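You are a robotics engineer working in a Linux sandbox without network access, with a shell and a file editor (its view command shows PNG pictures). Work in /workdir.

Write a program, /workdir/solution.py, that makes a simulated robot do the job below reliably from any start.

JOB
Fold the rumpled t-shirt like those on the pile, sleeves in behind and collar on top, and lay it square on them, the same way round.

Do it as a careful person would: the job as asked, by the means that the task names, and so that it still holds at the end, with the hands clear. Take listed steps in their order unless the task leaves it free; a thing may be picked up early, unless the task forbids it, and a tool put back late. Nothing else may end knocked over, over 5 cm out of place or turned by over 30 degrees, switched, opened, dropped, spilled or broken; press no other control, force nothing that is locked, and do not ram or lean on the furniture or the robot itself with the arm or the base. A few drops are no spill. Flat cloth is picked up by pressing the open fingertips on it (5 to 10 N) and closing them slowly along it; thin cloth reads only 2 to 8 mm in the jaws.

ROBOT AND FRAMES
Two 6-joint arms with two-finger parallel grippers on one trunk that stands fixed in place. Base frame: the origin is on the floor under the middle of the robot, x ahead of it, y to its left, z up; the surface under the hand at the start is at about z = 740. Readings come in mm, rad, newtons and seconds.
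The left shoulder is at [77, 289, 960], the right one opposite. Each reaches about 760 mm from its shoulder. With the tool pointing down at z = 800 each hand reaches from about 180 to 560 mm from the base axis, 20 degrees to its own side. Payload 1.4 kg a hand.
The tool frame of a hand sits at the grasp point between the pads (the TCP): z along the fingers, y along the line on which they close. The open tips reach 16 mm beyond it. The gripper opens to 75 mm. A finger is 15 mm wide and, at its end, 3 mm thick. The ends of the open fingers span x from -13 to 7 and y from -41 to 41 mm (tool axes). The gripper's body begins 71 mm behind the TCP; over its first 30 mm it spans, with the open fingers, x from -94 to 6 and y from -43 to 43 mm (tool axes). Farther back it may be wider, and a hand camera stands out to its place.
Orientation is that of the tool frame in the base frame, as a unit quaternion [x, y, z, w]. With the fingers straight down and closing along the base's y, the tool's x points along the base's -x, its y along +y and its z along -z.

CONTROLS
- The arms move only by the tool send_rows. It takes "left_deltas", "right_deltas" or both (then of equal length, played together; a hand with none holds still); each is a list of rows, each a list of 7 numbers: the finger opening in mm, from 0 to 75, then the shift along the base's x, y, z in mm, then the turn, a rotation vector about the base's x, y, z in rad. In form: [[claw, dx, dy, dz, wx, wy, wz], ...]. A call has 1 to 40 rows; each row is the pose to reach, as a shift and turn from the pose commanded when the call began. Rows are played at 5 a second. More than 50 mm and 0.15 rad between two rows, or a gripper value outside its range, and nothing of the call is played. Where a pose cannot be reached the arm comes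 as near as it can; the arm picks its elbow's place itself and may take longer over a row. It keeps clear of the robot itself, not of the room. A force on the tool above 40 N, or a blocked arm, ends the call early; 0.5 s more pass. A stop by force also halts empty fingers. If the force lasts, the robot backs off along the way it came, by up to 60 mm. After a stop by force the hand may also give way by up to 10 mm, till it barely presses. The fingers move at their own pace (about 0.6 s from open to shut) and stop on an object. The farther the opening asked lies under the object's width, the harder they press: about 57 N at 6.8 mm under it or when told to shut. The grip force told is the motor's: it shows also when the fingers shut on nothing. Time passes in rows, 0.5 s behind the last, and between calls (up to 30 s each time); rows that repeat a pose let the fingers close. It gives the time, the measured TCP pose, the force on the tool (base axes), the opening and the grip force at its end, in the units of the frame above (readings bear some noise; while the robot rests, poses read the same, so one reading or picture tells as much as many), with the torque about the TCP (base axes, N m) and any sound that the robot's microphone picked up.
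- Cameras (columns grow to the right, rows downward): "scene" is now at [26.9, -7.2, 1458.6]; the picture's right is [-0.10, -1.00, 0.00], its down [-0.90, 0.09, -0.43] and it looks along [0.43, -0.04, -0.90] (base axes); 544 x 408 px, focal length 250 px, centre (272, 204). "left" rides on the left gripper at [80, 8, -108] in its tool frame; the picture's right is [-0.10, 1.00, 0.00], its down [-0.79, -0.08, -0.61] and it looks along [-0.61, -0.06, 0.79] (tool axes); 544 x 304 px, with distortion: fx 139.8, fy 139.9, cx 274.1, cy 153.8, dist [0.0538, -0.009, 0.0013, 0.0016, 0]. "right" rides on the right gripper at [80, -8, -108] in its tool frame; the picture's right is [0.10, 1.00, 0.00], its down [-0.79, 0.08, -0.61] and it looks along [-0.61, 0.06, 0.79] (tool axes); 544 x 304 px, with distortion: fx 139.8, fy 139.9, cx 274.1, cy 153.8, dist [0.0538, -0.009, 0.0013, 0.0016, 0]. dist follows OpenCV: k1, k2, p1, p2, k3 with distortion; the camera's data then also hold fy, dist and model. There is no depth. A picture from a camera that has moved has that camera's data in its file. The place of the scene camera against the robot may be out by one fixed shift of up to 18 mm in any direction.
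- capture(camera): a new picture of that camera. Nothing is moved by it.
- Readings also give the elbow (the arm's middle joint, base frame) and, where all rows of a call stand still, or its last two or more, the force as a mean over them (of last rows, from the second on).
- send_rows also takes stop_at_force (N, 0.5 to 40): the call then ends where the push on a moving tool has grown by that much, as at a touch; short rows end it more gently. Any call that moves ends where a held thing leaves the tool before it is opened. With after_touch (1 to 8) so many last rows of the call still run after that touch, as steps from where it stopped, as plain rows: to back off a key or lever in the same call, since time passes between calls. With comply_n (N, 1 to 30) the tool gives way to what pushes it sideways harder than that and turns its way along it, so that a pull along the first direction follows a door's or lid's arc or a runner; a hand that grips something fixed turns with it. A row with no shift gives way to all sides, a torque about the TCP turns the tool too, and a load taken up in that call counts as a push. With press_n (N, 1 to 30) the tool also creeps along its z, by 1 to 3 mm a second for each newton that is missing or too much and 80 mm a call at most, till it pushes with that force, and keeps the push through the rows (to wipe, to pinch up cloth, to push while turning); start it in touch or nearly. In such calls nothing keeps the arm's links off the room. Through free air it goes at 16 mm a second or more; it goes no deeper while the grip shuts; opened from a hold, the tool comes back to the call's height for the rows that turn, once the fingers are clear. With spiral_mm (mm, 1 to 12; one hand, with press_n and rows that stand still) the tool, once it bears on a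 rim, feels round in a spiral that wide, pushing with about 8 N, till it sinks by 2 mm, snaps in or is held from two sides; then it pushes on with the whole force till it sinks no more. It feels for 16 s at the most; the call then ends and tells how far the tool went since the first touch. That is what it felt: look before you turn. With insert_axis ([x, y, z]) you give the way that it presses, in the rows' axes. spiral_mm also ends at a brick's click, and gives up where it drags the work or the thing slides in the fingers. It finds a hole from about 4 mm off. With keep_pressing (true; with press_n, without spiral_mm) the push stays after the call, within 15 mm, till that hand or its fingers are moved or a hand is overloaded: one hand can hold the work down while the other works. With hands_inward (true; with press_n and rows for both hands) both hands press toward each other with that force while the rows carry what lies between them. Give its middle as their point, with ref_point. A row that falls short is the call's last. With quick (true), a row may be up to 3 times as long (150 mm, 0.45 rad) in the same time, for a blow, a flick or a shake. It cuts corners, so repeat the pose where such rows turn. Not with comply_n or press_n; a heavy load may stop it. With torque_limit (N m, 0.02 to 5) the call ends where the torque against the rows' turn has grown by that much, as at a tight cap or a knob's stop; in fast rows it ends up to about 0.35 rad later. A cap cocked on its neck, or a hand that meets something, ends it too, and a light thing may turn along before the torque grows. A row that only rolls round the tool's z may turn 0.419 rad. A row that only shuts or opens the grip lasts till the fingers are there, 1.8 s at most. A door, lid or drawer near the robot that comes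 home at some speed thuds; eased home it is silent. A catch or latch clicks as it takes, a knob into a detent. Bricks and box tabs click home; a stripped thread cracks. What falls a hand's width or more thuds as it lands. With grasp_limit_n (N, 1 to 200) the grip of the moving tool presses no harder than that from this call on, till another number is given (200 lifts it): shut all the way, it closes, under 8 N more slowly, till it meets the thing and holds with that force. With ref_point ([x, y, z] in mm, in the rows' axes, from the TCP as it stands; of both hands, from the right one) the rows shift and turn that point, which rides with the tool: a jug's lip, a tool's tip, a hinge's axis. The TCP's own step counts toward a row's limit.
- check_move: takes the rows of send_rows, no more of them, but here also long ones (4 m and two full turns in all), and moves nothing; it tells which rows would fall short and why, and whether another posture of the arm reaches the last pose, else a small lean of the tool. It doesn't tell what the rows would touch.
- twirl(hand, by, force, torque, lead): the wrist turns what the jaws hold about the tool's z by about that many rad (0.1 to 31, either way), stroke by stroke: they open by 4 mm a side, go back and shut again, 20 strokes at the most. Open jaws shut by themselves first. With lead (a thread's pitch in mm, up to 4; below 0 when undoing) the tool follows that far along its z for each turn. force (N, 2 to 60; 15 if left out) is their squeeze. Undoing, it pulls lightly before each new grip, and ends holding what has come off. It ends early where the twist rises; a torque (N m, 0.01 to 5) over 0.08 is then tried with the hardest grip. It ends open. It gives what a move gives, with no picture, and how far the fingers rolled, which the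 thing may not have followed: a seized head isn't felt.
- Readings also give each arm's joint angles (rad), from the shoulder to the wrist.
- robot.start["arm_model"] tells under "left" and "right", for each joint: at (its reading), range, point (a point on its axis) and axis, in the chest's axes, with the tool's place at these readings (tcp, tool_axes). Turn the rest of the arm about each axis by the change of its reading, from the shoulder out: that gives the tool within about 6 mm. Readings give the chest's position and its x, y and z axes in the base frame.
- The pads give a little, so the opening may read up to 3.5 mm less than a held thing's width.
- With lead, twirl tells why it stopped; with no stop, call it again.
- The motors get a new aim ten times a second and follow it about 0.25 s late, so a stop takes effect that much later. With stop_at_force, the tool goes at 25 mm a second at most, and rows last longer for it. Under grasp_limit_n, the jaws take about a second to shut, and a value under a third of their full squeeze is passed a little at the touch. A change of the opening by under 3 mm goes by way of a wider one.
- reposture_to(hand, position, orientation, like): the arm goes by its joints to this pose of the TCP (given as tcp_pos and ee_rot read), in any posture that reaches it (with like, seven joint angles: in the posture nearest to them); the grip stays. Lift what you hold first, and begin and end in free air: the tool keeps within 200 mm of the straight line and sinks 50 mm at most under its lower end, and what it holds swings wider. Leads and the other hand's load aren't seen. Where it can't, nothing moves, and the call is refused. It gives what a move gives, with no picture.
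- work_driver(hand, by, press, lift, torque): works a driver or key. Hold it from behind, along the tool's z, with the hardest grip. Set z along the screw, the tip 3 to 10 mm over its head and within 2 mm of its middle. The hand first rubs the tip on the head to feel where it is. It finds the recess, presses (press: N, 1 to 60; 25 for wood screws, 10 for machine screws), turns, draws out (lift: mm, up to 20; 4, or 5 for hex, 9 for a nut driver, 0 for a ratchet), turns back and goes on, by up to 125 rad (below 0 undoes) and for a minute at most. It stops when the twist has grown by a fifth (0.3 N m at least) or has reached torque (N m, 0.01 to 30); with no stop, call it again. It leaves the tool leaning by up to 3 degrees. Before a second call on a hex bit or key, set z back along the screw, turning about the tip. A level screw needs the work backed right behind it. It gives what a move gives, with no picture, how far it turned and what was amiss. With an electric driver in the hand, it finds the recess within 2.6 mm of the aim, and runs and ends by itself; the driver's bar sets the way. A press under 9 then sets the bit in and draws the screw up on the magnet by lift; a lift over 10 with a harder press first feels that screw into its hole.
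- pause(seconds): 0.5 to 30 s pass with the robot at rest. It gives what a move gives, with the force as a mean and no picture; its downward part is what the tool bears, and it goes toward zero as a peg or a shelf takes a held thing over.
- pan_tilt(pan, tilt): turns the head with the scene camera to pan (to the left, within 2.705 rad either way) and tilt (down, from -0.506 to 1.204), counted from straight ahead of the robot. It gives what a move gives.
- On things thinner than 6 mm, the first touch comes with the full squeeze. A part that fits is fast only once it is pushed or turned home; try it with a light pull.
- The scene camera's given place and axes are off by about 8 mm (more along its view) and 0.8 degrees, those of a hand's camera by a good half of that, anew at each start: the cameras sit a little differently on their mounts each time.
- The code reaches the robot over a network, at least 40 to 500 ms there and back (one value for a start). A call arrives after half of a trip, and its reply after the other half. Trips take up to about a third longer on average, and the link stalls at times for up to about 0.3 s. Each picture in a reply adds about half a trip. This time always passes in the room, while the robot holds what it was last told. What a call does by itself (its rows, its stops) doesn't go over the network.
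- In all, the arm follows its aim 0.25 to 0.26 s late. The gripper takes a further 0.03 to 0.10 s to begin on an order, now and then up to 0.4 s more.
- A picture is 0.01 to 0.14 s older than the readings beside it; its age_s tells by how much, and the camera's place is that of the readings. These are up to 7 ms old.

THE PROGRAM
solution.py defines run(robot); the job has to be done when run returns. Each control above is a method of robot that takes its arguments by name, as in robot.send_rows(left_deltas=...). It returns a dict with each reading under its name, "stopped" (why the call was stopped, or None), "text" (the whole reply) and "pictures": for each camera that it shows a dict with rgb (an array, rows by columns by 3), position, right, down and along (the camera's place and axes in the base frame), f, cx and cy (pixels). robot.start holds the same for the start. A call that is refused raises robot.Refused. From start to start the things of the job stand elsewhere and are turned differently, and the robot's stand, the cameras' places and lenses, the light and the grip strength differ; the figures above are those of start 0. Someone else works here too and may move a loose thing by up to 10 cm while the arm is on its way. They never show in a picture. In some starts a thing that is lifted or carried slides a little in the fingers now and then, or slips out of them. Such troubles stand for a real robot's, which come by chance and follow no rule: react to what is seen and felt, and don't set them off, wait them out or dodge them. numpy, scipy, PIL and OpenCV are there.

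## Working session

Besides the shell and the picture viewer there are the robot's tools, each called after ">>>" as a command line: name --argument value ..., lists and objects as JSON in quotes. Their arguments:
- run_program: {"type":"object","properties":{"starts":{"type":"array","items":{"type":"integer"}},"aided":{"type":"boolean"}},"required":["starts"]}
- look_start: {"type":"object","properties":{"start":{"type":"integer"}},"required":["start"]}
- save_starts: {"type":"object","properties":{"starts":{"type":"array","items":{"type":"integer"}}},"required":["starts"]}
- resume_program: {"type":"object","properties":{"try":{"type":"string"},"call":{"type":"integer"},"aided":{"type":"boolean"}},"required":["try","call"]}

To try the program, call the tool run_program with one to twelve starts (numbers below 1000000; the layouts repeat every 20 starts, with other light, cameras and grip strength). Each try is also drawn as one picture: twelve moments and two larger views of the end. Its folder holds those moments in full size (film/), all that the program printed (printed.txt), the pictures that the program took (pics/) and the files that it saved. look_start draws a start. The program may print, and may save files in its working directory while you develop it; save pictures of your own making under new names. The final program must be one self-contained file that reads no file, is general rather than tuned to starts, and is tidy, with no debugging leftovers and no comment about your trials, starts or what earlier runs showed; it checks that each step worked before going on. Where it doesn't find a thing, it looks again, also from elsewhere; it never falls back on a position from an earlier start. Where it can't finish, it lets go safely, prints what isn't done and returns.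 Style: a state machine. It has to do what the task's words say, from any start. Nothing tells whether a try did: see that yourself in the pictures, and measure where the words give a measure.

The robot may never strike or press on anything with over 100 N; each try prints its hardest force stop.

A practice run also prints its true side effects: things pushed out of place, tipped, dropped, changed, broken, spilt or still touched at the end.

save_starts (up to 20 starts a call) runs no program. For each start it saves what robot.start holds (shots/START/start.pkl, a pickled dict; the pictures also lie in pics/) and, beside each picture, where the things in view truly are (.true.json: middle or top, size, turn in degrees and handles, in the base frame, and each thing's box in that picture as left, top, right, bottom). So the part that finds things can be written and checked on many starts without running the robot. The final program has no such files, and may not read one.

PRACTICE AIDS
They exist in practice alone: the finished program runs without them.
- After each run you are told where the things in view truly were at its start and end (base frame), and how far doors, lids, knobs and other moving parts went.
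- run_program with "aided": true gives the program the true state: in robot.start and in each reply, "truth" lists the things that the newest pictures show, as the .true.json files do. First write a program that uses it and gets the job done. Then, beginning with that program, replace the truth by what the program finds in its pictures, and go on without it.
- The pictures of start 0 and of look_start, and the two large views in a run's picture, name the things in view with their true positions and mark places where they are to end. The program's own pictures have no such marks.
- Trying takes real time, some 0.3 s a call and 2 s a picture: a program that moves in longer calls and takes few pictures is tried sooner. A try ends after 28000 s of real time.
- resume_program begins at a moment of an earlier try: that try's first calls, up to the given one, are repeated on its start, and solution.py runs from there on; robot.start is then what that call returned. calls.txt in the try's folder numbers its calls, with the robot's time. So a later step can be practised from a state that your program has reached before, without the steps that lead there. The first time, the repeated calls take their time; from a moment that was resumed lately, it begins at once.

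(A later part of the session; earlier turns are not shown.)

```bash
cd /workdir && cat dev/arms.py && cat dev/dbg.py dev/e.py dev/mk.sh
```

```text
import math
from dataclasses import dataclass, replace
from itertools import product

import cv2
import numpy as np
from scipy.ndimage import gaussian_filter1d, map_coordinates, maximum_filter1d
from scipy.optimize import least_squares
from scipy.spatial.transform import Rotation

HANDS = ("left", "right")
SIDE = {"left": 1.0, "right": -1.0}
TABLE_Z = 740.0

# ---------------------------------------------------------------- arms

SHOULDER_Z = 960.0
UPPER_ARM, FOREARM, FOREARM_BEND = 264.0, 252.24, 0.2402
ARM_LENGTH = 775.0
TIP = np.array([-3.0, 0.0, 16.0])  # middle of the fingertips in the tool frame
JOINT_RANGE = np.array([[-2.58, 3.02], [-1.535, 2.059], [0.40, 3.054],
                        [-1.535, 1.535], [0.035, 3.106], [-2.059, 2.059]])


def unit(v):
    v = np.asarray(v, float)
    return v / max(np.linalg.norm(v), 1e-9)


def heading(v):
    return math.atan2(v[1], v[0])


def toward(angle):
    return np.array([math.cos(angle), math.sin(angle)])


def wrap(angle):
    return (angle + math.pi) % (2 * math.pi) - math.pi


def at(xy, height):
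    """The point at this height over the table."""
    return np.array([xy[0], xy[1], TABLE_Z + height])


def spin(vector):
    return cv2.Rodrigues(np.asarray(vector, float))[0]


def spin_of(matrix):
    return Rotation.from_matrix(matrix).as_rotvec()


def arm_foot(hand):
    return np.array([60.0, 300.0 * SIDE[hand]])


def bearing(hand, point):
    return heading(np.asarray(point[:2]) - arm_foot(hand))


def tool_axes(yaw, tilt=0.0, lean=0.0):
    """Fingers down and turned by yaw, their tips then raised by tilt toward the heading lean."""
    c, s = math.cos(yaw), math.sin(yaw)
    upright = np.array([[-c, -s, 0], [-s, c, 0], [0, 0, -1.0]])
    return spin([tilt * math.sin(lean), -tilt * math.cos(lean), 0]) @ upright


def yaw_of(axes):
    tilt, lean = math.acos(np.clip(-axes[2, 2], -1, 1)), heading(axes[:, 2])
    return heading(-spin([-tilt * math.sin(lean), tilt * math.cos(lean), 0]) @ axes[:, 0])


def joint_angles(hand, tip, axes):
    """Inverse kinematics; out of reach, the elbow's angle runs on under its range."""
    x, z = axes[:, 0], axes[:, 2]
    wrist = tip - 182.3 * z - 41.0 * x - [*arm_foot(hand), SHOULDER_Z]
    swing = heading(wrist)
    out = np.array([math.cos(swing), math.sin(swing), 0])
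    pitch = math.atan2(-z[2], z @ out)
    r = wrist @ out - 20 - 74 * math.cos(pitch)
    h = wrist[2] + 74 * math.sin(pitch)
    beyond = max(0.0, math.hypot(r, h) - (UPPER_ARM + FOREARM - 0.01))
    d = max(math.hypot(r, h) - beyond, 20.0)
    shoulder = math.pi / 2 - math.atan2(h, r) - math.acos((UPPER_ARM**2 + d * d - FOREARM**2) / (2 * UPPER_ARM * d))
    elbow = FOREARM_BEND + math.acos((d * d - UPPER_ARM**2 - FOREARM**2) / (2 * UPPER_ARM * FOREARM))
    unrolled = -math.sin(pitch) * out - [0, 0, math.cos(pitch)]
    roll = math.atan2(-unrolled @ axes[:, 1], unrolled @ x)
    aside = math.asin(np.clip(z[1] * out[0] - z[0] * out[1], -1, 1))
    return np.array([-SIDE[hand] * swing, shoulder, elbow - beyond / 100, pitch - shoulder - elbow + math.pi / 2,
                     math.pi / 2 + SIDE[hand] * aside, -SIDE[hand] * roll])


def slack(hand, tip, axes):
    """How far the arm is from the ends of its joints, the roll aside; under 0 it cannot take the pose."""
    q = joint_angles(hand, tip, axes)
    room = np.minimum(q - JOINT_RANGE[:, 0], JOINT_RANGE[:, 1] - q)
    return min(room[0], room[1], room[2] / 3, room[3], room[4])


def least_tilt(hand, tip, axes_for, tilts, wanted=0.15):
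    """The first of the tilts that leaves the wanted slack, else the one that leaves most."""
    rooms = []
    for i, tilt in enumerate(tilts):
        rooms.append(slack(hand, tip, axes_for(tilt)))
        if rooms[-1] >= wanted:
            return tilt if i == 0 else float(np.interp(wanted, rooms[-2:], tilts[i - 1:i + 1]))
    return tilts[int(np.argmax(rooms))]


def within_roll(hand, tip, yaw):
    """The nearest yaw that the wrist can roll to."""
    return bearing(hand, tip) + float(np.clip(wrap(yaw - bearing(hand, tip)), -1.85, 1.85))


def easy_axes(hand, tip, yaw):
    """The tool as upright as the arm comfortably allows, leaning in the plane of the arm."""
    yaw = within_roll(hand, tip, yaw)
    radius = np.linalg.norm(tip[:2] - arm_foot(hand))
    lean = bearing(hand, tip)
    for _ in range(3):
        lean = bearing(hand, tip) + math.asin(41.0 * math.sin(yaw - lean) / max(radius, 60.0))
    least = min(np.interp(tip[2], [950, 1100, 1300, 1410, 1540], [0, 0.6, 1.5, 2.0, 2.3]), (radius - 100) / 110)
    tilts = -np.arange(0, 0.5, 0.08) if radius < 300 and tip[2] < 900 else np.arange(least, least + 1.6, 0.08)
    return tool_axes(yaw, least_tilt(hand, tip, lambda t: tool_axes(yaw, t, lean), tilts), lean)


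def leaning_axes(hand, tip, yaw, lean, least=0.0):
    """The tool leaning as nearly toward the heading lean as the arm allows."""
    for share in np.linspace(1, 0.2, 5):
        way = bearing(hand, tip) + share * wrap(lean - bearing(hand, tip))
        axes = tool_axes(yaw, least_tilt(hand, tip, lambda t: tool_axes(yaw, t, way), np.arange(least, 1.7, 0.08)), way)
        if slack(hand, tip, axes) > 0.1 and abs(joint_angles(hand, tip, axes)[5]) < 1.9:
            return axes
    return easy_axes(hand, tip, yaw)


def level_axes(hand, tip, yaw, least=0.0):
    """The tool as upright as the arm allows with both fingertips at one height."""
    yaw = within_roll(hand, tip, yaw)
    way = 1.0 if math.cos(yaw - bearing(hand, tip)) >= 0 else -1.0
    tilt = least_tilt(hand, tip, lambda t: tool_axes(yaw, t, yaw), way * np.arange(least, 0.81, 0.08))
    return tool_axes(yaw, tilt, yaw)


def within_reach(tips):
    """Both hands' raised fingertips, drawn toward the robot together as far as the arms' length asks."""
    beyond = max(np.linalg.norm(tips[h] - [*arm_foot(h), SHOULDER_Z]) for h in HANDS) - ARM_LENGTH
    return within_reach({h: tips[h] - [beyond + 1, 0, 0] for h in HANDS}) if beyond > 0 and tips["left"][0] > 250 else tips


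@dataclass
class Aim:
    """Where a hand is to go; what is None stays as it is."""
    tip: object = None
    yaw: float = None
    grip: float = None
    axes: object = None


class Arms:
    """Moves both hands by their fingertips and keeps track of what was commanded."""

    def __init__(self, robot, reading):
        self.robot, self.reading = robot, reading
        self.tcp, self.turn, self.grip = {}, {}, {}
        for hand in HANDS:
            self.adopt(hand)
            self.grip[hand] = 0.0 if self.opening(hand) < 12 else min(75.0, self.opening(hand))

    def felt(self, hand):
        return np.array(self.reading[hand + "_tcp_pos"]), Rotation.from_quat(self.reading[hand + "_ee_rot"]).as_matrix()

    def adopt(self, hand):
        self.tcp[hand], self.turn[hand] = self.felt(hand)

    def tip(self, hand):
        return self.tcp[hand] + self.turn[hand] @ TIP

    def felt_tip(self, hand):
        tcp, axes = self.felt(hand)
        return tcp + axes @ TIP

    def opening(self, hand):
        return self.reading[hand + "_opening"]

    @staticmethod
    def leg(hand, start, aim):
        """The way from a (tip, axes, grip) to an aim, as a function of the share gone."""
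        tip0, axes0, grip0 = start
        grip1 = grip0 if aim.grip is None else aim.grip
        if aim.tip is None and aim.yaw is None and aim.axes is None:
            return lambda t: (tip0, axes0, grip0 + t * (grip1 - grip0))
        tip1 = tip0 if aim.tip is None else np.asarray(aim.tip, float)
        yaw0 = yaw_of(axes0)
        yaw1 = yaw_of(aim.axes) if aim.axes is not None else yaw0 if aim.yaw is None else aim.yaw
        yaw0, yaw1 = (bearing(hand, p) + wrap(y - bearing(hand, p)) for p, y in ((tip0, yaw0), (tip1, yaw1)))
        off0 = spin_of(axes0 @ easy_axes(hand, tip0, yaw0).T)
        off1 = np.zeros(3) if aim.axes is None else spin_of(aim.axes @ easy_axes(hand, tip1, yaw1).T)

        def pose(t):
            tip = tip0 + t * (tip1 - tip0)
            easy, off = easy_axes(hand, tip, yaw0 + t * (yaw1 - yaw0)), off0 + t * (off1 - off0)
            share = least_tilt(hand, tip, lambda k: spin(k * off) @ easy, np.linspace(1, 0, 6), wanted=0.03)
            return tip, spin(share * off) @ easy, grip0 + t * (grip1 - grip0)

        return pose

    def plan(self, steps, speed):
        """Rows that lead through the steps, evenly paced and within the limits of a row."""
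        hands = [h for h in HANDS if any(h in step for step in steps)]
        rows = [{h: (self.tip(h), self.turn[h], self.grip[h]) for h in hands}]
        shares = np.linspace(0, 1, 13)
        for step in steps:
            legs = {h: self.leg(h, rows[-1][h], step.get(h, Aim())) for h in hands}
            cost = np.full(len(shares) - 1, step.get("rows", 1) / (len(shares) - 1))
            for hand, leg in legs.items():
                poses = [leg(t) for t in shares]
                joints = np.array([joint_angles(hand, *pose[:2]) for pose in poses])
                for i, (a, b) in enumerate(zip(poses, poses[1:])):
                    cost[i] = max(cost[i], np.linalg.norm(b[0] - a[0]) / (0.2 * step.get("speed", speed)),
                                  np.linalg.norm(spin_of(b[1] @ a[1].T)) / 0.135,
                                  np.abs(joints[i + 1] - joints[i]).max() / 0.3)
            total = np.concatenate([[0], np.cumsum(cost)])
            for t in np.interp(np.linspace(0, total[-1], math.ceil(total[-1] - 1e-6) + 1)[1:], total, shares):
                rows += self.split(rows[-1], {h: leg(t) for h, leg in legs.items()})
        return rows[1:]

    @staticmethod
    def split(a, b):
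        """Row b, led up to by more rows if it lies too far from row a."""
        turns = {h: spin_of(b[h][1] @ a[h][1].T) for h in a}
        n = max(math.ceil(max(np.linalg.norm(turns[h]) / 0.148, np.linalg.norm(b[h][0] - a[h][0]) / 47, 1)) for h in a)
        return [{h: (a[h][0] + k / n * (b[h][0] - a[h][0]), spin(k / n * turns[h]) @ a[h][1], b[h][2]) for h in a}
                for k in range(1, n + 1)]

    def send(self, rows, **options):
        deltas = {h + "_deltas": [[float(v) for v in (grip, *(tip - axes @ TIP - self.tcp[h]),
                                                      *spin_of(axes @ self.turn[h].T))]
                                  for tip, axes, grip in (row[h] for row in rows)] for h in rows[0]}
        try:
            self.reading = self.robot.send_rows(**deltas, **options)
        except self.robot.Refused as refusal:
            self.reading = {**self.robot.pause(seconds=0.5), "stopped": f"the move was refused: {refusal}"}
        for hand, (tip, axes, grip) in rows[-1].items():
            self.tcp[hand], self.turn[hand] = tip - axes @ TIP, axes
            fell_short = hand + " hand out of reach" in self.reading["text"]
            if self.reading["stopped"] or np.linalg.norm(self.felt_tip(hand) - tip) > (12 if fell_short else 90):
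                self.adopt(hand)
            if not self.reading["stopped"]:
                self.grip[hand] = grip
        return not self.reading["stopped"] and all(np.linalg.norm(self.tip(h) - rows[-1][h][0]) < 30 for h in rows[-1])

    def move(self, *steps, speed=220.0, **options):
        """Goes through the steps, each a dict of an Aim per hand and maybe its own "speed" or least "rows"."""
        rows = self.plan(steps, speed)
        return all(self.send(rows[k:k + 40], **options) for k in range(0, len(rows), 40))

import time
T0 = time.time()
np.set_printoptions(precision=1, suppress=True, linewidth=200)
SIG = np.array([[317.2, 103.4, 963.5, 307.9, -128.8, 987.9], [304.5, 138.2, 997.9, 311.2, -127.4, 963.7], [319.5, 98.1, 963.7, 300.6, -145.6, 1005.0], [307.1, 130.4, 963.4, 317.5, -104.7, 963.4], [257.9, 93.8, 1014.8, 300.7, -145.7, 985.7], [320.5, 101.1, 963.2, 343.8, -194.7, 963.2], [262.8, 78.8, 1001.2, 350.6, -182.3, 963.4], [255.1, 97.1, 1017.7, 314.6, -115.6, 963.0], [302.7, 144.1, 963.1, 257.3, -94.1, 1018.6], [306.3, 133.7, 963.1, 266.2, -59.6, 963.3], [283.3, 177.3, 998.0, 272.1, -25.4, 963.6], [256.2, 94.2, 1009.5, 339.1, -203.3, 963.1], [353.1, 179.0, 963.4, 319.6, -100.5, 963.4], [310.6, 122.2, 998.7, 249.1, -111.6, 1025.0], [324.3, 87.0, 963.3, 302.3, -141.6, 963.5], [272.0, 40.4, 963.1, 293.7, -265.2, 1009.1], [317.0, 107.1, 985.0, 292.1, -161.6, 985.8], [316.4, 114.2, 962.8, 314.2, -116.4, 963.3], [321.1, 95.9, 963.2, 300.9, -145.5, 1003.3], [315.4, 110.0, 963.4, 312.1, -120.2, 963.4]])
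def layout(robot): return int(np.argmin(np.linalg.norm(SIG - (robot.start['left_tcp_pos'] + robot.start['right_tcp_pos']), axis=1)))
import builtins, os
def print(*a):
    if os.environ.get('MOCK'): builtins.print(*a)
    else:
        with open('log.txt', 'a') as f: builtins.print(*a, file=f)


def balls(hand, tip, axes):
    q=joint_angles(hand,tip,axes);out=np.array([*toward(-SIDE[hand]*q[0]),0]);up=np.array([0,0,1.])
    sh=np.array([*arm_foot(hand),SHOULDER_Z])+20*out;el=sh+UPPER_ARM*(math.sin(q[1])*out+math.cos(q[1])*up)
    pitch=q[3]+q[1]+q[2]-math.pi/2;w=tip-182.3*axes[:,2]-41*axes[:,0];pj=w-74*(math.cos(pitch)*out-math.sin(pitch)*up)
    T=lambda *v:tip+axes@(np.array(v,float)-TIP)
    return np.array([sh,(sh+el)/2,el,(el+pj)/2,(el+3*pj)/4,pj,w,T(-44,0,-125),T(-44,0,-85),T(90,0,-112),T(-15,0,-35)])
RAD=np.array([65,55,70,55,55,60,65,55,62,38,40.])
class Bot(Arms):
    def show(s, tag='', hands=HANDS):
        for h in hands:
            print(tag, h[0], np.int_(s.tip(h)), 'err', np.int_(s.felt_tip(h) - s.tip(h)), 'F', np.int_(s.reading[h + '_ft_force']), 'open', s.reading[h + '_opening'], s.reading[h + '_gripper_force'])
    def send(s, rows, **kw):
        for h in rows[0]:
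            last = joint_angles(h, s.tip(h), s.turn[h])
            for r in rows:
                q = joint_angles(h, *r[h][:2]); m = slack(h, *r[h][:2])
                if m < 0: print('  unreachable', h, r[h][0], round(m, 2), np.degrees(q))
                elif np.abs(q - last).max() > 0.36: print('  JUMP', h, r[h][0], np.degrees(q - last))
                last = q
        if len(rows[0]) == 2:
            G = np.array([np.linalg.norm(balls('left', *r['left'][:2])[:, None] - balls('right', *r['right'][:2]), axis=2) - RAD[:, None] - RAD for r in rows])
            i = np.unravel_index(G.argmin(), G.shape)
            if G.min() < 25: print('  GAP', int(G.min()), np.array(i), rows[i[0]]['left'][0], rows[i[0]]['right'][0])
        for h in rows[0]:
            low = min(balls(h, *r[h][:2])[9, 2] for r in rows) - 30
            if low < 785: print('  CAMLOW', h, int(low), rows[-1][h][0])
        ok = super().send(rows, **kw)
        extra = [l for l in s.reading['text'].split('\n') if not l.startswith(('time_s', 'left_', 'right_', 'chest', 'head', 'left joints', 'right joints', 'stops so far'))]
        if extra: print('  NOTE', extra)
        if not ok: s.show('stop')
        return ok
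    def told(s, cam, r):
        s.truth = next((t for t in r.get('truth', []) if 'neck' in t), None)
        if cam == 'scene' and not s.truth: print('  pic')
        for t in r.get('truth', []):
            if 'neck' in t and cam == 'scene': print('  truth', np.int_(t['own_corners']).tolist(), 'neck', np.int_(t['neck']).tolist(), 'top', t['top_z'], 'corners', np.int_(t['corners']).tolist(), 'centre', t['centre'])
        P = sorted([t for t in r.get('truth', []) if 'neck' not in t], key=lambda t: -t['centre'][2])
        if P: print('  PILE', [(np.int_(t['centre']).tolist(), t['yaw'] + 90) for t in P])
V = {}
V = {}
def variant(robot):
    v = int(np.asarray(robot.start['pictures']['scene']['rgb']).sum()) % 12
    V.update(brush=v % 2, **[dict(lean=1.05, rin=11, rlow=3, sweep=40), dict(lean=1.05, rin=11, rlow=3, sweep=40), dict(lean=0.6, rin=4, rlow=0, sweep=40)][v % 3])
    print('VAR', layout(robot), V)
cd /workdir; cat dev/arms.py dev/sight.py dev/shapes.py dev/dbg.py dev/e.py dev/job.py > solution.py; MOCK=1 python3 dev/mock.py "$@" > /tmp/mock.txt 2>&1; grep -E "unreach|JUMP|FAST|TIME|Error|line|FAIL|GAP|CAMLOW" /tmp/mock.txt | awk '!s[$0]++' | head -40; date
```

```bash
cd /workdir && cat dev/sight.py
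```

```text
# ---------------------------------------------------------------- sight

CELL = 2.0  # mm per cell of a plan view
PLAN_LOW, PLAN_HIGH = np.array([100.0, -900.0]), np.array([1000.0, 900.0])
PLAN = np.stack(np.meshgrid(*(np.arange(a, b, CELL) for a, b in zip(PLAN_LOW, PLAN_HIGH)), indexing="ij"), -1)

# The open fingers as the left hand's camera sees them against the tool's y-z plane
FINGER_OUTLINES = np.array([[[-64, -40], [-54, -18], [-48, 0], [-45.5, 24], [-42.5, 24], [-35, 0], [-27, -40]],
                            [[30, -40], [34, 0], [40, 25], [44.5, 25], [48, 0], [52, -20], [62, -40]]])


def across(v):
    """The vector turned a quarter to the left."""
    v = np.asarray(v, float)
    return np.stack([-v[..., 1], v[..., 0]], -1)


def disc(radius):
    return cv2.getStructuringElement(cv2.MORPH_ELLIPSE, (2 * round(radius) + 1,) * 2)


def sample(plan, points):
    cells = (np.asarray(points, float) - PLAN_LOW) / CELL
    return map_coordinates(plan, cells.reshape(-1, 2).T, float, order=1, mode="nearest").reshape(cells.shape[:-1])


def depth_in(mask):
    """For each cell how far it lies inside the mask, in mm; outside it is negative."""
    inside, outside = (cv2.distanceTransform(np.uint8(m), cv2.DIST_L2, cv2.DIST_MASK_PRECISE) for m in (mask, ~mask))
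    return cv2.GaussianBlur(CELL * np.where(mask, inside - 0.5, 0.5 - outside), (0, 0), 1.0)


def filled(polygon):
    cells = np.int32(np.round(16 * (np.asarray(polygon) - PLAN_LOW)[:, ::-1] / CELL))
    return cv2.fillPoly(np.zeros(PLAN.shape[:2], np.uint8), [cells], 1, shift=4) > 0


def outlines(mask, least_area):
    """The outlines in a plan view, anticlockwise from above, the largest first."""
    found = cv2.findContours(np.uint8(mask), cv2.RETR_EXTERNAL, cv2.CHAIN_APPROX_NONE)[0]
    found = sorted((c for c in found if cv2.contourArea(c) * CELL**2 > least_area), key=cv2.contourArea, reverse=True)
    return [PLAN_LOW + CELL * c[:, 0, ::-1] for c in found]


class Picture:
    """A camera's picture, with what is cloth and what is bare table in it."""

    def __init__(self, data):
        self.rgb = np.asarray(data["rgb"])
        self.place = np.array(data["position"], float)
        self.axes = np.array([data["right"], data["down"], data["along"]], float).T
        self.lens = np.array([[data["f"], 0, data["cx"] - 0.5], [0, data.get("fy", data["f"]), data["cy"] - 0.5], [0, 0, 1]])
        self.distortion = np.array(data.get("dist", np.zeros(5)), float)
        colour = cv2.GaussianBlur(np.float32(self.rgb), (0, 0), 0.7) + 8
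        tint = np.log(colour[..., 2] / colour[..., 0])
        bluish = (tint > 0.15) & (colour[..., 2] > 60)
        self.tint = tint - (np.median(tint[bluish]) if bluish.sum() > 200 else 0.4)  # 0 on cloth, -0.9 on wood
        self.light = colour.mean(axis=2)
        sure = cv2.morphologyEx(np.uint8(self.tint > -0.25), cv2.MORPH_OPEN, np.ones((2, 2)))
        self.cloth = np.where(cv2.dilate(sure, disc(3)), self.tint + 0.5, -0.4).astype(np.float32)

    def rays(self, pixels):
        flat = cv2.undistortPoints(np.float64(pixels).reshape(-1, 1, 2), self.lens, self.distortion)[:, 0]
        return np.column_stack([flat, np.ones(len(flat))]) @ self.axes.T

    def pixels(self, points):
        seen = np.float64((points - self.place) @ self.axes).reshape(-1, 3)
        found = cv2.projectPoints(seen, np.zeros(3), np.zeros(3), self.lens, self.distortion)[0]
        return found.reshape(*np.shape(points)[:-1], 2)

    def plan(self, image, height, beyond=0):
        """An image of the scene camera as seen from straight above, true for things at this height."""
        seen = (np.dstack([PLAN, np.full(PLAN.shape[:2], TABLE_Z + height)]) - self.place) @ self.axes @ self.lens.T
        pixels = np.float32(seen[..., :2] / np.maximum(seen[..., 2:], 1.0))
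        return cv2.remap(image, pixels, None, cv2.INTER_LINEAR, borderValue=beyond)

    def cloth_at(self, height):
        return self.plan(self.cloth, height, -1) > 0

    def cloth_edges(self):
        """The pixels where cloth ends on bare table, and for each a pixel just outside."""
        found = cv2.findContours(np.uint8(self.cloth > 0), cv2.RETR_EXTERNAL, cv2.CHAIN_APPROX_NONE)[0]
        edges, outside = [np.zeros((0, 2))], [np.zeros((0, 2))]
        for line in (np.float64(c[:, 0]) for c in found if len(c) > 60):
            along = np.roll(line, -3, 0) - np.roll(line, 3, 0)
            out = across(along) / np.maximum(np.linalg.norm(along, axis=1, keepdims=True), 1)
            tint, light = (map_coordinates(m, (line + 5 * out).T[::-1], order=1) for m in (self.tint, self.light))
            bare = (tint < -0.68) & (light > 65)
            edges.append((line + 0.5 * out)[bare])
            outside.append((line + 2 * out)[bare])
        return np.vstack(edges), np.vstack(outside)


def hit(origin, rays, height):
    """Where rays come down to a height over the table."""
    return origin[:2] + rays[:, :2] * ((origin[2] - TABLE_Z - height) / np.maximum(-rays[:, 2:], 1e-3))


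def mount_error(picture, hand, tcp, axes):
    """How far a hand's camera sits from its given place, in tool axes, told from the outline of the open fingers."""
    edge, outward = [], []
    for corners in FINGER_OUTLINES:
        for a, b in zip(corners, corners[1:]):
            edge += [a + t * (b - a) for t in np.linspace(0.1, 0.9, 4)]
            outward += [unit(across(b - a))] * 4
    edge, outward = (np.insert(np.array(p) * [SIDE[hand], 1], 0, 0, axis=1) @ axes.T for p in (edge, outward))
    bright = np.log(cv2.GaussianBlur(np.float32(picture.rgb), (0, 0), 0.7).max(axis=2) + 8)

    def contrast(shifts):
        points = tcp + edge - (shifts @ axes.T)[:, None]
        outer, inner = (map_coordinates(bright, picture.pixels(points + way * outward).T[::-1], order=1) for way in (1, -1))
        return np.tanh(3 * (outer - inner)).mean(axis=0)

    best = np.zeros(3)
    for steps in (np.arange(-12, 13, 2.0), np.arange(-2, 2.1, 0.5)):
        shifts = best + np.array(list(product(steps, repeat=3)))
        best = shifts[np.argmax(contrast(shifts))]
    return best if contrast(best[None])[0] > 0.3 else np.zeros(3)


def hand_offset(picture, tip, depth, guess, heights=(4.0, 4.0)):
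    """Matches the cloth's edges in a hand's picture with a plan view; heights are of the near and the far edges.

    Gives how far the fingertips lie, in that view, from where they are read, the inverse covariance of that,
    and the share of the edges that match.
    """
    nothing = guess, np.zeros((2, 2)), 0.0
    edges, outside = (p[::3] for p in picture.cloth_edges())
    if len(edges) < 12:
        return nothing
    rays = picture.rays(edges)
    out = hit(picture.place, picture.rays(outside), 0) - hit(picture.place, rays, 0)
    slope = np.sum(out * rays[:, :2], axis=1) / np.maximum(np.linalg.norm(out, axis=1), 1e-6) / -rays[:, 2]
    height = np.where(slope < 0, *heights)[:, None]
    points = hit(picture.place, rays, height)
    away = np.linalg.norm(points - tip[:2], axis=1)
    near = (away < 230) & (sample(depth, points + guess) > -55)
    if near.sum() < 12:
        return nothing
    rays, height, doubt = rays[near], height[near], (2.5 + away / 50 + np.maximum(10 * slope, -3 * slope))[near]

    def misses(p):
        turn = spin(p[3:])
        return sample(depth, hit(tip + p[:3] + turn @ (picture.place - tip), rays @ turn.T, height)) / doubt

    def costs(p):
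        miss = misses(p)
        return np.concatenate([0.6 * miss / (1 + (miss / 2) ** 2) ** 0.25, (p - first) / [14, 14, 3, 0.04, 0.04, 0.04]])

    first = np.concatenate([guess, np.zeros(4)])
    fit = least_squares(costs, first, x_scale=[5, 5, 5, 0.03, 0.03, 0.03], max_nfev=25)
    sureness = np.linalg.inv(np.linalg.inv(fit.jac.T @ fit.jac)[:2, :2]) - np.eye(2) / 14.5**2
    return fit.x[:2], sureness, float(np.mean(np.abs(misses(fit.x)) < 1.5))
```

```bash
cd /workdir && cat dev/shapes.py
```

```text
class Offsets:
    """Learns, from the hand cameras, how far a hand lies in the scene camera's plan view from where it is read."""

    SPREAD = np.array([20, 20] + [0.015] * 4 + [4, 4, 5, 5] * 2)  # the camera's shift and skew, each arm's own errors

    def __init__(self):
        self.sightings, self.errors = [], np.zeros(len(self.SPREAD))

    def effects(self, hand, point):
        out = toward(bearing(hand, point))
        arm = np.column_stack([np.eye(2), out, across(out)])
        skew = np.kron(np.eye(2), np.asarray(point[:2]) - [450, 0])
        return np.hstack([np.eye(2), skew, *(arm * (h == hand) for h in HANDS)]) * self.SPREAD

    def add(self, hand, point, offset, sureness):
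        weight = np.linalg.inv(np.linalg.inv(sureness) + 5.0**2 * np.eye(2))
        self.sightings.append((self.effects(hand, point), offset, weight))
        for _ in range(20):
            normal, pull = np.eye(len(self.errors)), np.zeros(len(self.errors))
            for effects, seen, weight in self.sightings:
                miss = seen - effects @ self.errors
                trusted = weight / (1 + miss @ weight @ miss / 4)
                normal += effects.T @ trusted @ effects
                pull += effects.T @ trusted @ seen
            self.errors = np.linalg.solve(normal, pull)

    def get(self, hand, point):
        return self.effects(hand, point) @ self.errors


# ---------------------------------------------------------------- shapes

SHIRT_WIDTH, SHIRT_LENGTH = 478.0, 678.0
NECK_HALF, NECK_DEPTH = 84.0, 24.0  # of the neckline between the collar's tips
PILE_WIDTH, PILE_LENGTH, PILE_HEIGHT = 286.0, 372.0, 39.0
PACKET_HEIGHT = PILE_HEIGHT + 26
PRINT_BACK = 43.0  # how far the print of a folded shirt lies behind its middle


@dataclass
class Box:
    """A rectangle on the table; its length lies along the heading yaw."""
    centre: np.ndarray
    yaw: float
    length: float
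    width: float

    def point(self, ahead, left):
        return self.centre + ahead * toward(self.yaw) + left * across(toward(self.yaw))

    def local(self, points):
        return (points - self.centre) @ np.array([toward(self.yaw), across(toward(self.yaw))]).T

    def corners(self, margin=0.0):
        return np.array([self.point(a * (self.length / 2 + margin), b * (self.width / 2 + margin))
                         for a, b in ((1, 1), (-1, 1), (-1, -1), (1, -1))])


def fit_box(outline, yaw):
    """The rectangle that runs along most of an outline, its length nearest to the heading yaw."""
    turned = math.radians(cv2.minAreaRect(np.float32(outline))[2])
    yaw += wrap(4 * (turned - yaw)) / 4
    rough = Box(outline.mean(axis=0), yaw, 0, 0)
    low, high = np.percentile(rough.local(outline), [7, 93], axis=0)

    def misses(p):
        return (np.abs(Box(p[:2], *p[2:]).local(outline)) - p[3:] / 2).max(axis=1)

    p = least_squares(misses, [*rough.point(*(low + high) / 2), yaw, *(high - low)],
                      loss="cauchy", f_scale=6.0, x_scale=[1, 1, 0.005, 1, 1]).x
    return Box(p[:2], *p[2:])


def evenly(outline):
    """The outline with a point for each mm."""
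    closed = gaussian_filter1d(outline, 1.0, axis=0, mode="wrap")[[*range(len(outline)), 0]]
    way = np.concatenate([[0], np.cumsum(np.linalg.norm(np.diff(closed, axis=0), axis=1))])
    return np.column_stack([np.interp(np.arange(way[-1]), way, c) for c in closed.T])


def fit_line(points):
    """A point on the line, its direction from the first point to the last, and how far the points stray."""
    middle = points.mean(axis=0)
    direction = np.linalg.svd(points - middle, full_matrices=False)[2][0]
    direction *= np.sign(direction @ (points[-1] - points[0]))
    return middle, direction, float(np.std((points - middle) @ across(direction)))


def crossing(p, d, q, e):
    return p + d * ((q - p) @ across(e)) / (d @ across(e))


@dataclass
class Side:
    """A side of the shirt: its hem corner and the directions up the side seam and into the cloth."""
    corner: np.ndarray
    up: np.ndarray
    inward: np.ndarray
    stray: float
    beyond: np.ndarray  # the outline from the corner on, up the seam and round the sleeve


def find_sides(outline):
    """The square corners of an outline from which a straight edge as long as a side seam starts, straightest first."""
    line, sides = evenly(outline), []
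    before, after = line - np.roll(line, 35, 0), np.roll(line, -35, 0) - line
    bend = np.arctan2(np.sum(across(before) * after, axis=1), np.sum(before * after, axis=1))
    for i in np.flatnonzero((bend > 1.0) & (bend == maximum_filter1d(bend, 71, mode="wrap"))):
        for way in (1, -1):
            path = line[(i + way * np.arange(len(line))) % len(line)]
            hem, foot, seam = fit_line(path[-8:-50:-1]), fit_line(path[8:80]), fit_line(path[10:310])
            if abs(hem[1] @ foot[1]) < 0.45:
                sides.append(Side(crossing(*hem[:2], *foot[:2]), seam[1], way * across(seam[1]), seam[2], path))
    return sorted(sides, key=lambda side: side.stray)


def find_print(picture, height, within):
    """The middle of the orange block printed on the chest, if it shows inside this outline."""
    ink = np.clip(-picture.plan(picture.tint, height), 0, 1) * (depth_in(filled(within)) > 8)
    blurred = cv2.GaussianBlur(np.float32(ink), (0, 0), 15 / CELL)
    if blurred.max() < 0.27:
        return None
    near = np.linalg.norm(PLAN - PLAN.reshape(-1, 2)[blurred.argmax()], axis=2) < 50
    block = np.clip(ink - 0.8 * blurred.max(), 0, 0.4 * blurred.max()) * near
    return np.average(PLAN.reshape(-1, 2), axis=0, weights=block.ravel())


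def footprint(picture, height):
    """The plan view of what stands this high, free of what its height adds in a slanting view."""
    both = picture.cloth_at(height - 5) & picture.cloth_at(5)
    return cv2.morphologyEx(np.uint8(both), cv2.MORPH_OPEN, disc(6)) > 0


def find_pile(picture, shirt=None):
    """The top shirt of the pile, heading toward its collar; the loose shirt's outline helps where the two touch."""
    found = outlines(footprint(picture, PILE_HEIGHT), 50000)
    if shirt is not None:
        found += outlines(footprint(picture, PILE_HEIGHT) & (depth_in(filled(shirt)) < -10), 50000)
    for outline in found:
        box = max((fit_box(outline, yaw) for yaw in (0, math.pi / 2)), key=lambda b: b.length)
        beyond = (np.abs(box.local(outline)) - [box.length / 2, box.width / 2]).max()
        if abs(box.length - 342) > 30 or abs(box.width - 275) > 30 or beyond > 30:
            continue
        middle = find_print(picture, PILE_HEIGHT, box.corners(-30))
        if middle is not None:
            yaw = wrap(box.yaw + math.pi * (box.local(middle)[0] > 0))
            return Box(middle + PRINT_BACK * toward(yaw), yaw, PILE_LENGTH, PILE_WIDTH)
    return None


def find_shirt(picture, pile):
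    """The outline of the cloth that lies beside the pile."""
    corners = pile.corners(20)
    shadows = hit(picture.place, np.array([at(c, PILE_HEIGHT) for c in corners]) - picture.place, 4)
    hidden = filled(cv2.convexHull(np.float32([*corners, *shadows]))[:, 0])
    found = outlines(picture.cloth_at(4) & ~hidden, 15000)
    return found[0] if found else None


def way_out(depth, start, direction):
    """How far it is from a point in a shape to its edge."""
    return float(np.argmax(sample(depth, start + np.arange(600)[:, None] * direction) < 0))


def rear_edge(depth, inside, yaw, half_width):
    """The straight edge behind a point in a shape, as a frame that heads into the shape, and how far it strays."""
    starts = [Box(inside, yaw, 0, 0).point(0, left) for left in np.linspace(-half_width, half_width, 17)]
    middle, along, stray = fit_line(np.array([p - way_out(depth, p, -toward(yaw)) * toward(yaw) for p in starts]))
    return Box(middle, heading(-across(along)), 0, 0), stray


def hem_spots(shirt):
    """Where to pinch the two corners of the hem: the foot of the straightest seam and the corner a hem's length on."""
    sides = find_sides(shirt)
    for side in sides[:1]:
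        hem = side.beyond[::-1]
        for other in sides:
            if abs(np.argmin(np.linalg.norm(hem - other.corner, axis=1)) - SHIRT_WIDTH) < 60:
                spots = [s.beyond[0] + 32 * unit(s.beyond[40] + s.beyond[-40] - 2 * s.beyond[0]) for s in (side, other)]
                return dict(zip(HANDS, sorted(spots, key=lambda p: -p[1])))
    return None


def waist_spots(picture, shirt):
    """Where to pinch the two seams of a shirt spread with its hem toward the robot, to fold it to the pile's length."""
    depth = depth_in(filled(shirt))
    near = shirt[shirt[:, 0] < shirt[:, 0].min() + 250]
    hem, stray = rear_edge(depth, (near.min(axis=0) + near.max(axis=0)) / 2, 0.0, 175)
    hull = cv2.convexHull(np.float32(shirt - [15, 0]))
    chest = cv2.intersectConvexConvex(hull, np.float32(Box(hem.point(425, 0), hem.yaw, 140, 220).corners()))[1]
    middle = None if chest is None else find_print(picture, 4, chest[:, 0])
    ahead = 263 + (0 if middle is None else np.clip(0.7 * (hem.local(middle)[0] - 425), -25, 15))
    waist, left = hem.point(ahead, 0), across(toward(hem.yaw))
    seams = {hand: way_out(depth, waist, SIDE[hand] * left) for hand in HANDS}
    print('waist', hem.centre, round(hem.yaw, 2), round(stray, 1), seams, int(ahead), None if middle is None else hem.local(middle))  # DEV
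    if stray > 15 or abs(hem.yaw) > 0.3 or min(seams.values()) < 160 or not 380 < sum(seams.values()) < 580:
        return None
    return {hand: waist + SIDE[hand] * (min(seams[hand], SHIRT_WIDTH / 2) - V.get('inset', 22)) * left for hand in HANDS}


def find_collar(outline):
    """The collar at the front end of an outline: the middle between its tips, its slant and how far the edge strays."""
    lefts, span = np.arange(-170, 171, 2.0), np.arange(-106, 107, 2.0)
    edge = np.array([outline[np.abs(outline[:, 1] - left) < 2, 0].max(initial=0) for left in lefts])
    shape = np.minimum(NECK_DEPTH * ((span / NECK_HALF) ** 2 - 1), 0.46 * (NECK_HALF - np.abs(span)))
    fits = []
    for left in np.arange(-64, 65, 2.0):
        rest = np.interp(left + span, lefts, edge) - shape
        slant, ahead = np.polyfit(span, rest, 1)
        fits.append((np.array([ahead, left]), slant, np.std(rest - slant * span)))
    return min(fits, key=lambda fit: fit[2] + 8 * abs(fit[1]))


@dataclass
class Halved:
    """A shirt folded once, print up: a frame on its fold behind the print, and where its collar lies in that frame."""
    fold: Box
    collar: np.ndarray
    chest: float  # from the print to the collar, the shorter for a ridge between them
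    stray: float


def find_halved(picture, shirt, yaw):
    depth, middle = depth_in(filled(shirt)), find_print(picture, 8, shirt)
    if middle is None:
        return None
    fold, stray = rear_edge(depth, middle - 40 * toward(yaw), yaw, 130)
    ahead, left = fold.local(middle)
    fold.centre = fold.point(0, left)
    collar, slant, collar_stray = find_collar(fold.local(shirt))
    print('halved', fold.centre, round(fold.yaw, 2), 'stray', round(stray, 1), 'print', int(ahead), 'collar', collar, round(slant, 2), round(collar_stray, 1), 'chest', int(collar[0] - ahead), 'seams', [way_out(depth, fold.point(50, 0), s * across(toward(fold.yaw))) for s in (1, -1)])  # DEV
    return Halved(fold, collar, collar[0] - ahead, collar_stray) if stray < 10 and abs(wrap(fold.yaw - yaw)) < 0.3 else None


@dataclass
class Packet:
    """How the folded shirt lies on the pile, in the pile's frame."""
    far: np.ndarray  # how far its left edge lies beyond the pile's, near the fold and near the shoulder
    beyond: np.ndarray  # how far anything lies beyond the pile's collar end, left side, fold and right side
    creases: float
    shift: np.ndarray  # of its print from that of the shirt below, None if it does not show


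def stack_outline(picture, near):
    found = outlines(footprint(picture, PACKET_HEIGHT), 30000)
    return min(found, key=lambda outline: np.linalg.norm(outline.mean(axis=0) - near), default=None)


def find_packet(picture, pile):
    outline = stack_outline(picture, pile.centre)
    if outline is None:
        return None
    middle = find_print(picture, PACKET_HEIGHT, Box(pile.point(-PRINT_BACK, 0), pile.yaw, 220, 220).corners())
    edge, half = pile.local(outline), np.array([pile.length, pile.width]) / 2
    far = [np.mean([edge[np.abs(edge[:, 0] - ahead - step) < 5, 1].max(initial=0) for step in (-25, 0, 25)])
           for ahead in (-110, 80)]
    shade = cv2.GaussianBlur(picture.plan(np.log(picture.light), PACKET_HEIGHT), (0, 0), 3 / CELL)
    slope = np.hypot(*np.gradient(shade)) / CELL
    plain = filled(Box(pile.point(-25, 15), pile.yaw, 270, 200).corners())
    plain &= ~filled(Box(pile.point(12 - PRINT_BACK, 0) if middle is None else middle + 12 * toward(pile.yaw), pile.yaw, 135, 150).corners())
    plain &= depth_in(picture.plan(picture.tint, PACKET_HEIGHT) > -0.3) > 14
    creases = float(np.sqrt(np.mean(slope[plain] ** 2)) * 1000) if plain.any() else math.inf
    return Packet(far - half[1], np.ravel([edge.max(axis=0) - half, -edge.min(axis=0) - half]), creases,
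                  None if middle is None else pile.local(middle) + [PRINT_BACK, 0])


def find_stack(picture, expected):
    """The pile with the folded shirt on it, as a frame at the middle of that shirt's print."""
    outline = stack_outline(picture, expected.centre)
    if outline is None:
        return None
    box = fit_box(outline, expected.yaw)
    middle = find_print(picture, PACKET_HEIGHT, box.corners(-25))
    return replace(box, centre=box.point(-35, 0) if middle is None else middle)


# ---------------------------------------------------------------- sliding the pile

PILE_GYRATION = 18800.0  # mm²: a push that passes the middle at a distance d bends its way by d / this per mm


@dataclass
class Stroke:
    """A push on the pile's left (1) or right (-1) side, so far ahead of its middle and so far off square."""
    side: int
    ahead: float
    slant: float
    way: float

    def pile_after(self, pile, share=1.0):
        push = self.slant - self.side * math.pi / 2
        turn = across([self.ahead, self.side * pile.width / 2]) @ toward(push) * self.way * share / PILE_GYRATION
        chord = self.way * share * np.sinc(turn / 2 / math.pi)
        return replace(pile, centre=pile.centre + chord * toward(pile.yaw + push + turn / 2), yaw=pile.yaw + turn)

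    def finger(self, pile, share, gap):
        """Where the finger is, gap off the pile's side, and the heading that this side faces."""
        pile = self.pile_after(pile, share)
        return pile.point(self.ahead, self.side * (pile.width / 2 + gap)), pile.yaw + self.side * math.pi / 2

    def lack_of_room(self, pile):
        """By how much the finger would come too near to the robot, and too far from it."""
        path = np.array([self.finger(pile, share, gap)[0] for share, gap in ((0, 40), (0.35, 0), (0.7, 0), (1, 10))])
        away = np.linalg.norm(path - arm_foot("right"), axis=1)
        return np.maximum([255 - path[:, 0].min(), 235 - away.min(), (away.max() - (550 if self.side > 0 else 600)) / 2], 0)


def plan_stroke(pile, goal):
    """The first of the one or two strokes that bring the pile nearest to the goal."""
    def misses(p, sides):
        moved, lacks = pile, []
        for stroke in (Stroke(side, *p[3 * i:3 * i + 3]) for i, side in enumerate(sides)):
            lacks += [*stroke.lack_of_room(moved), 0.02 * stroke.ahead, 25 * stroke.slant, 0.03 * stroke.way]
            moved = stroke.pile_after(moved)
        return np.array([*(moved.centre - goal.centre), 150 * wrap(moved.yaw - goal.yaw), *lacks])

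    plans = []
    for sides in ((1,), (-1,), (1, -1), (-1, 1)):
        limits = [[-160, -0.42, 5] * len(sides), [140, 0.42, 330] * len(sides)]
        if len(sides) == 2 and sides[0] * pile.local(goal.centre)[1] > 0:
            limits[1][2] = 70
        fit = least_squares(misses, [0, 0, 50] * len(sides), bounds=limits, x_scale=[50, 0.2, 50] * len(sides),
                            args=(sides,), max_nfev=40)
        plans.append((np.linalg.norm(fit.fun) + 14 * len(sides), Stroke(sides[0], *fit.x[:3])))
    return min(plans, key=lambda plan: plan[0])[1]
```

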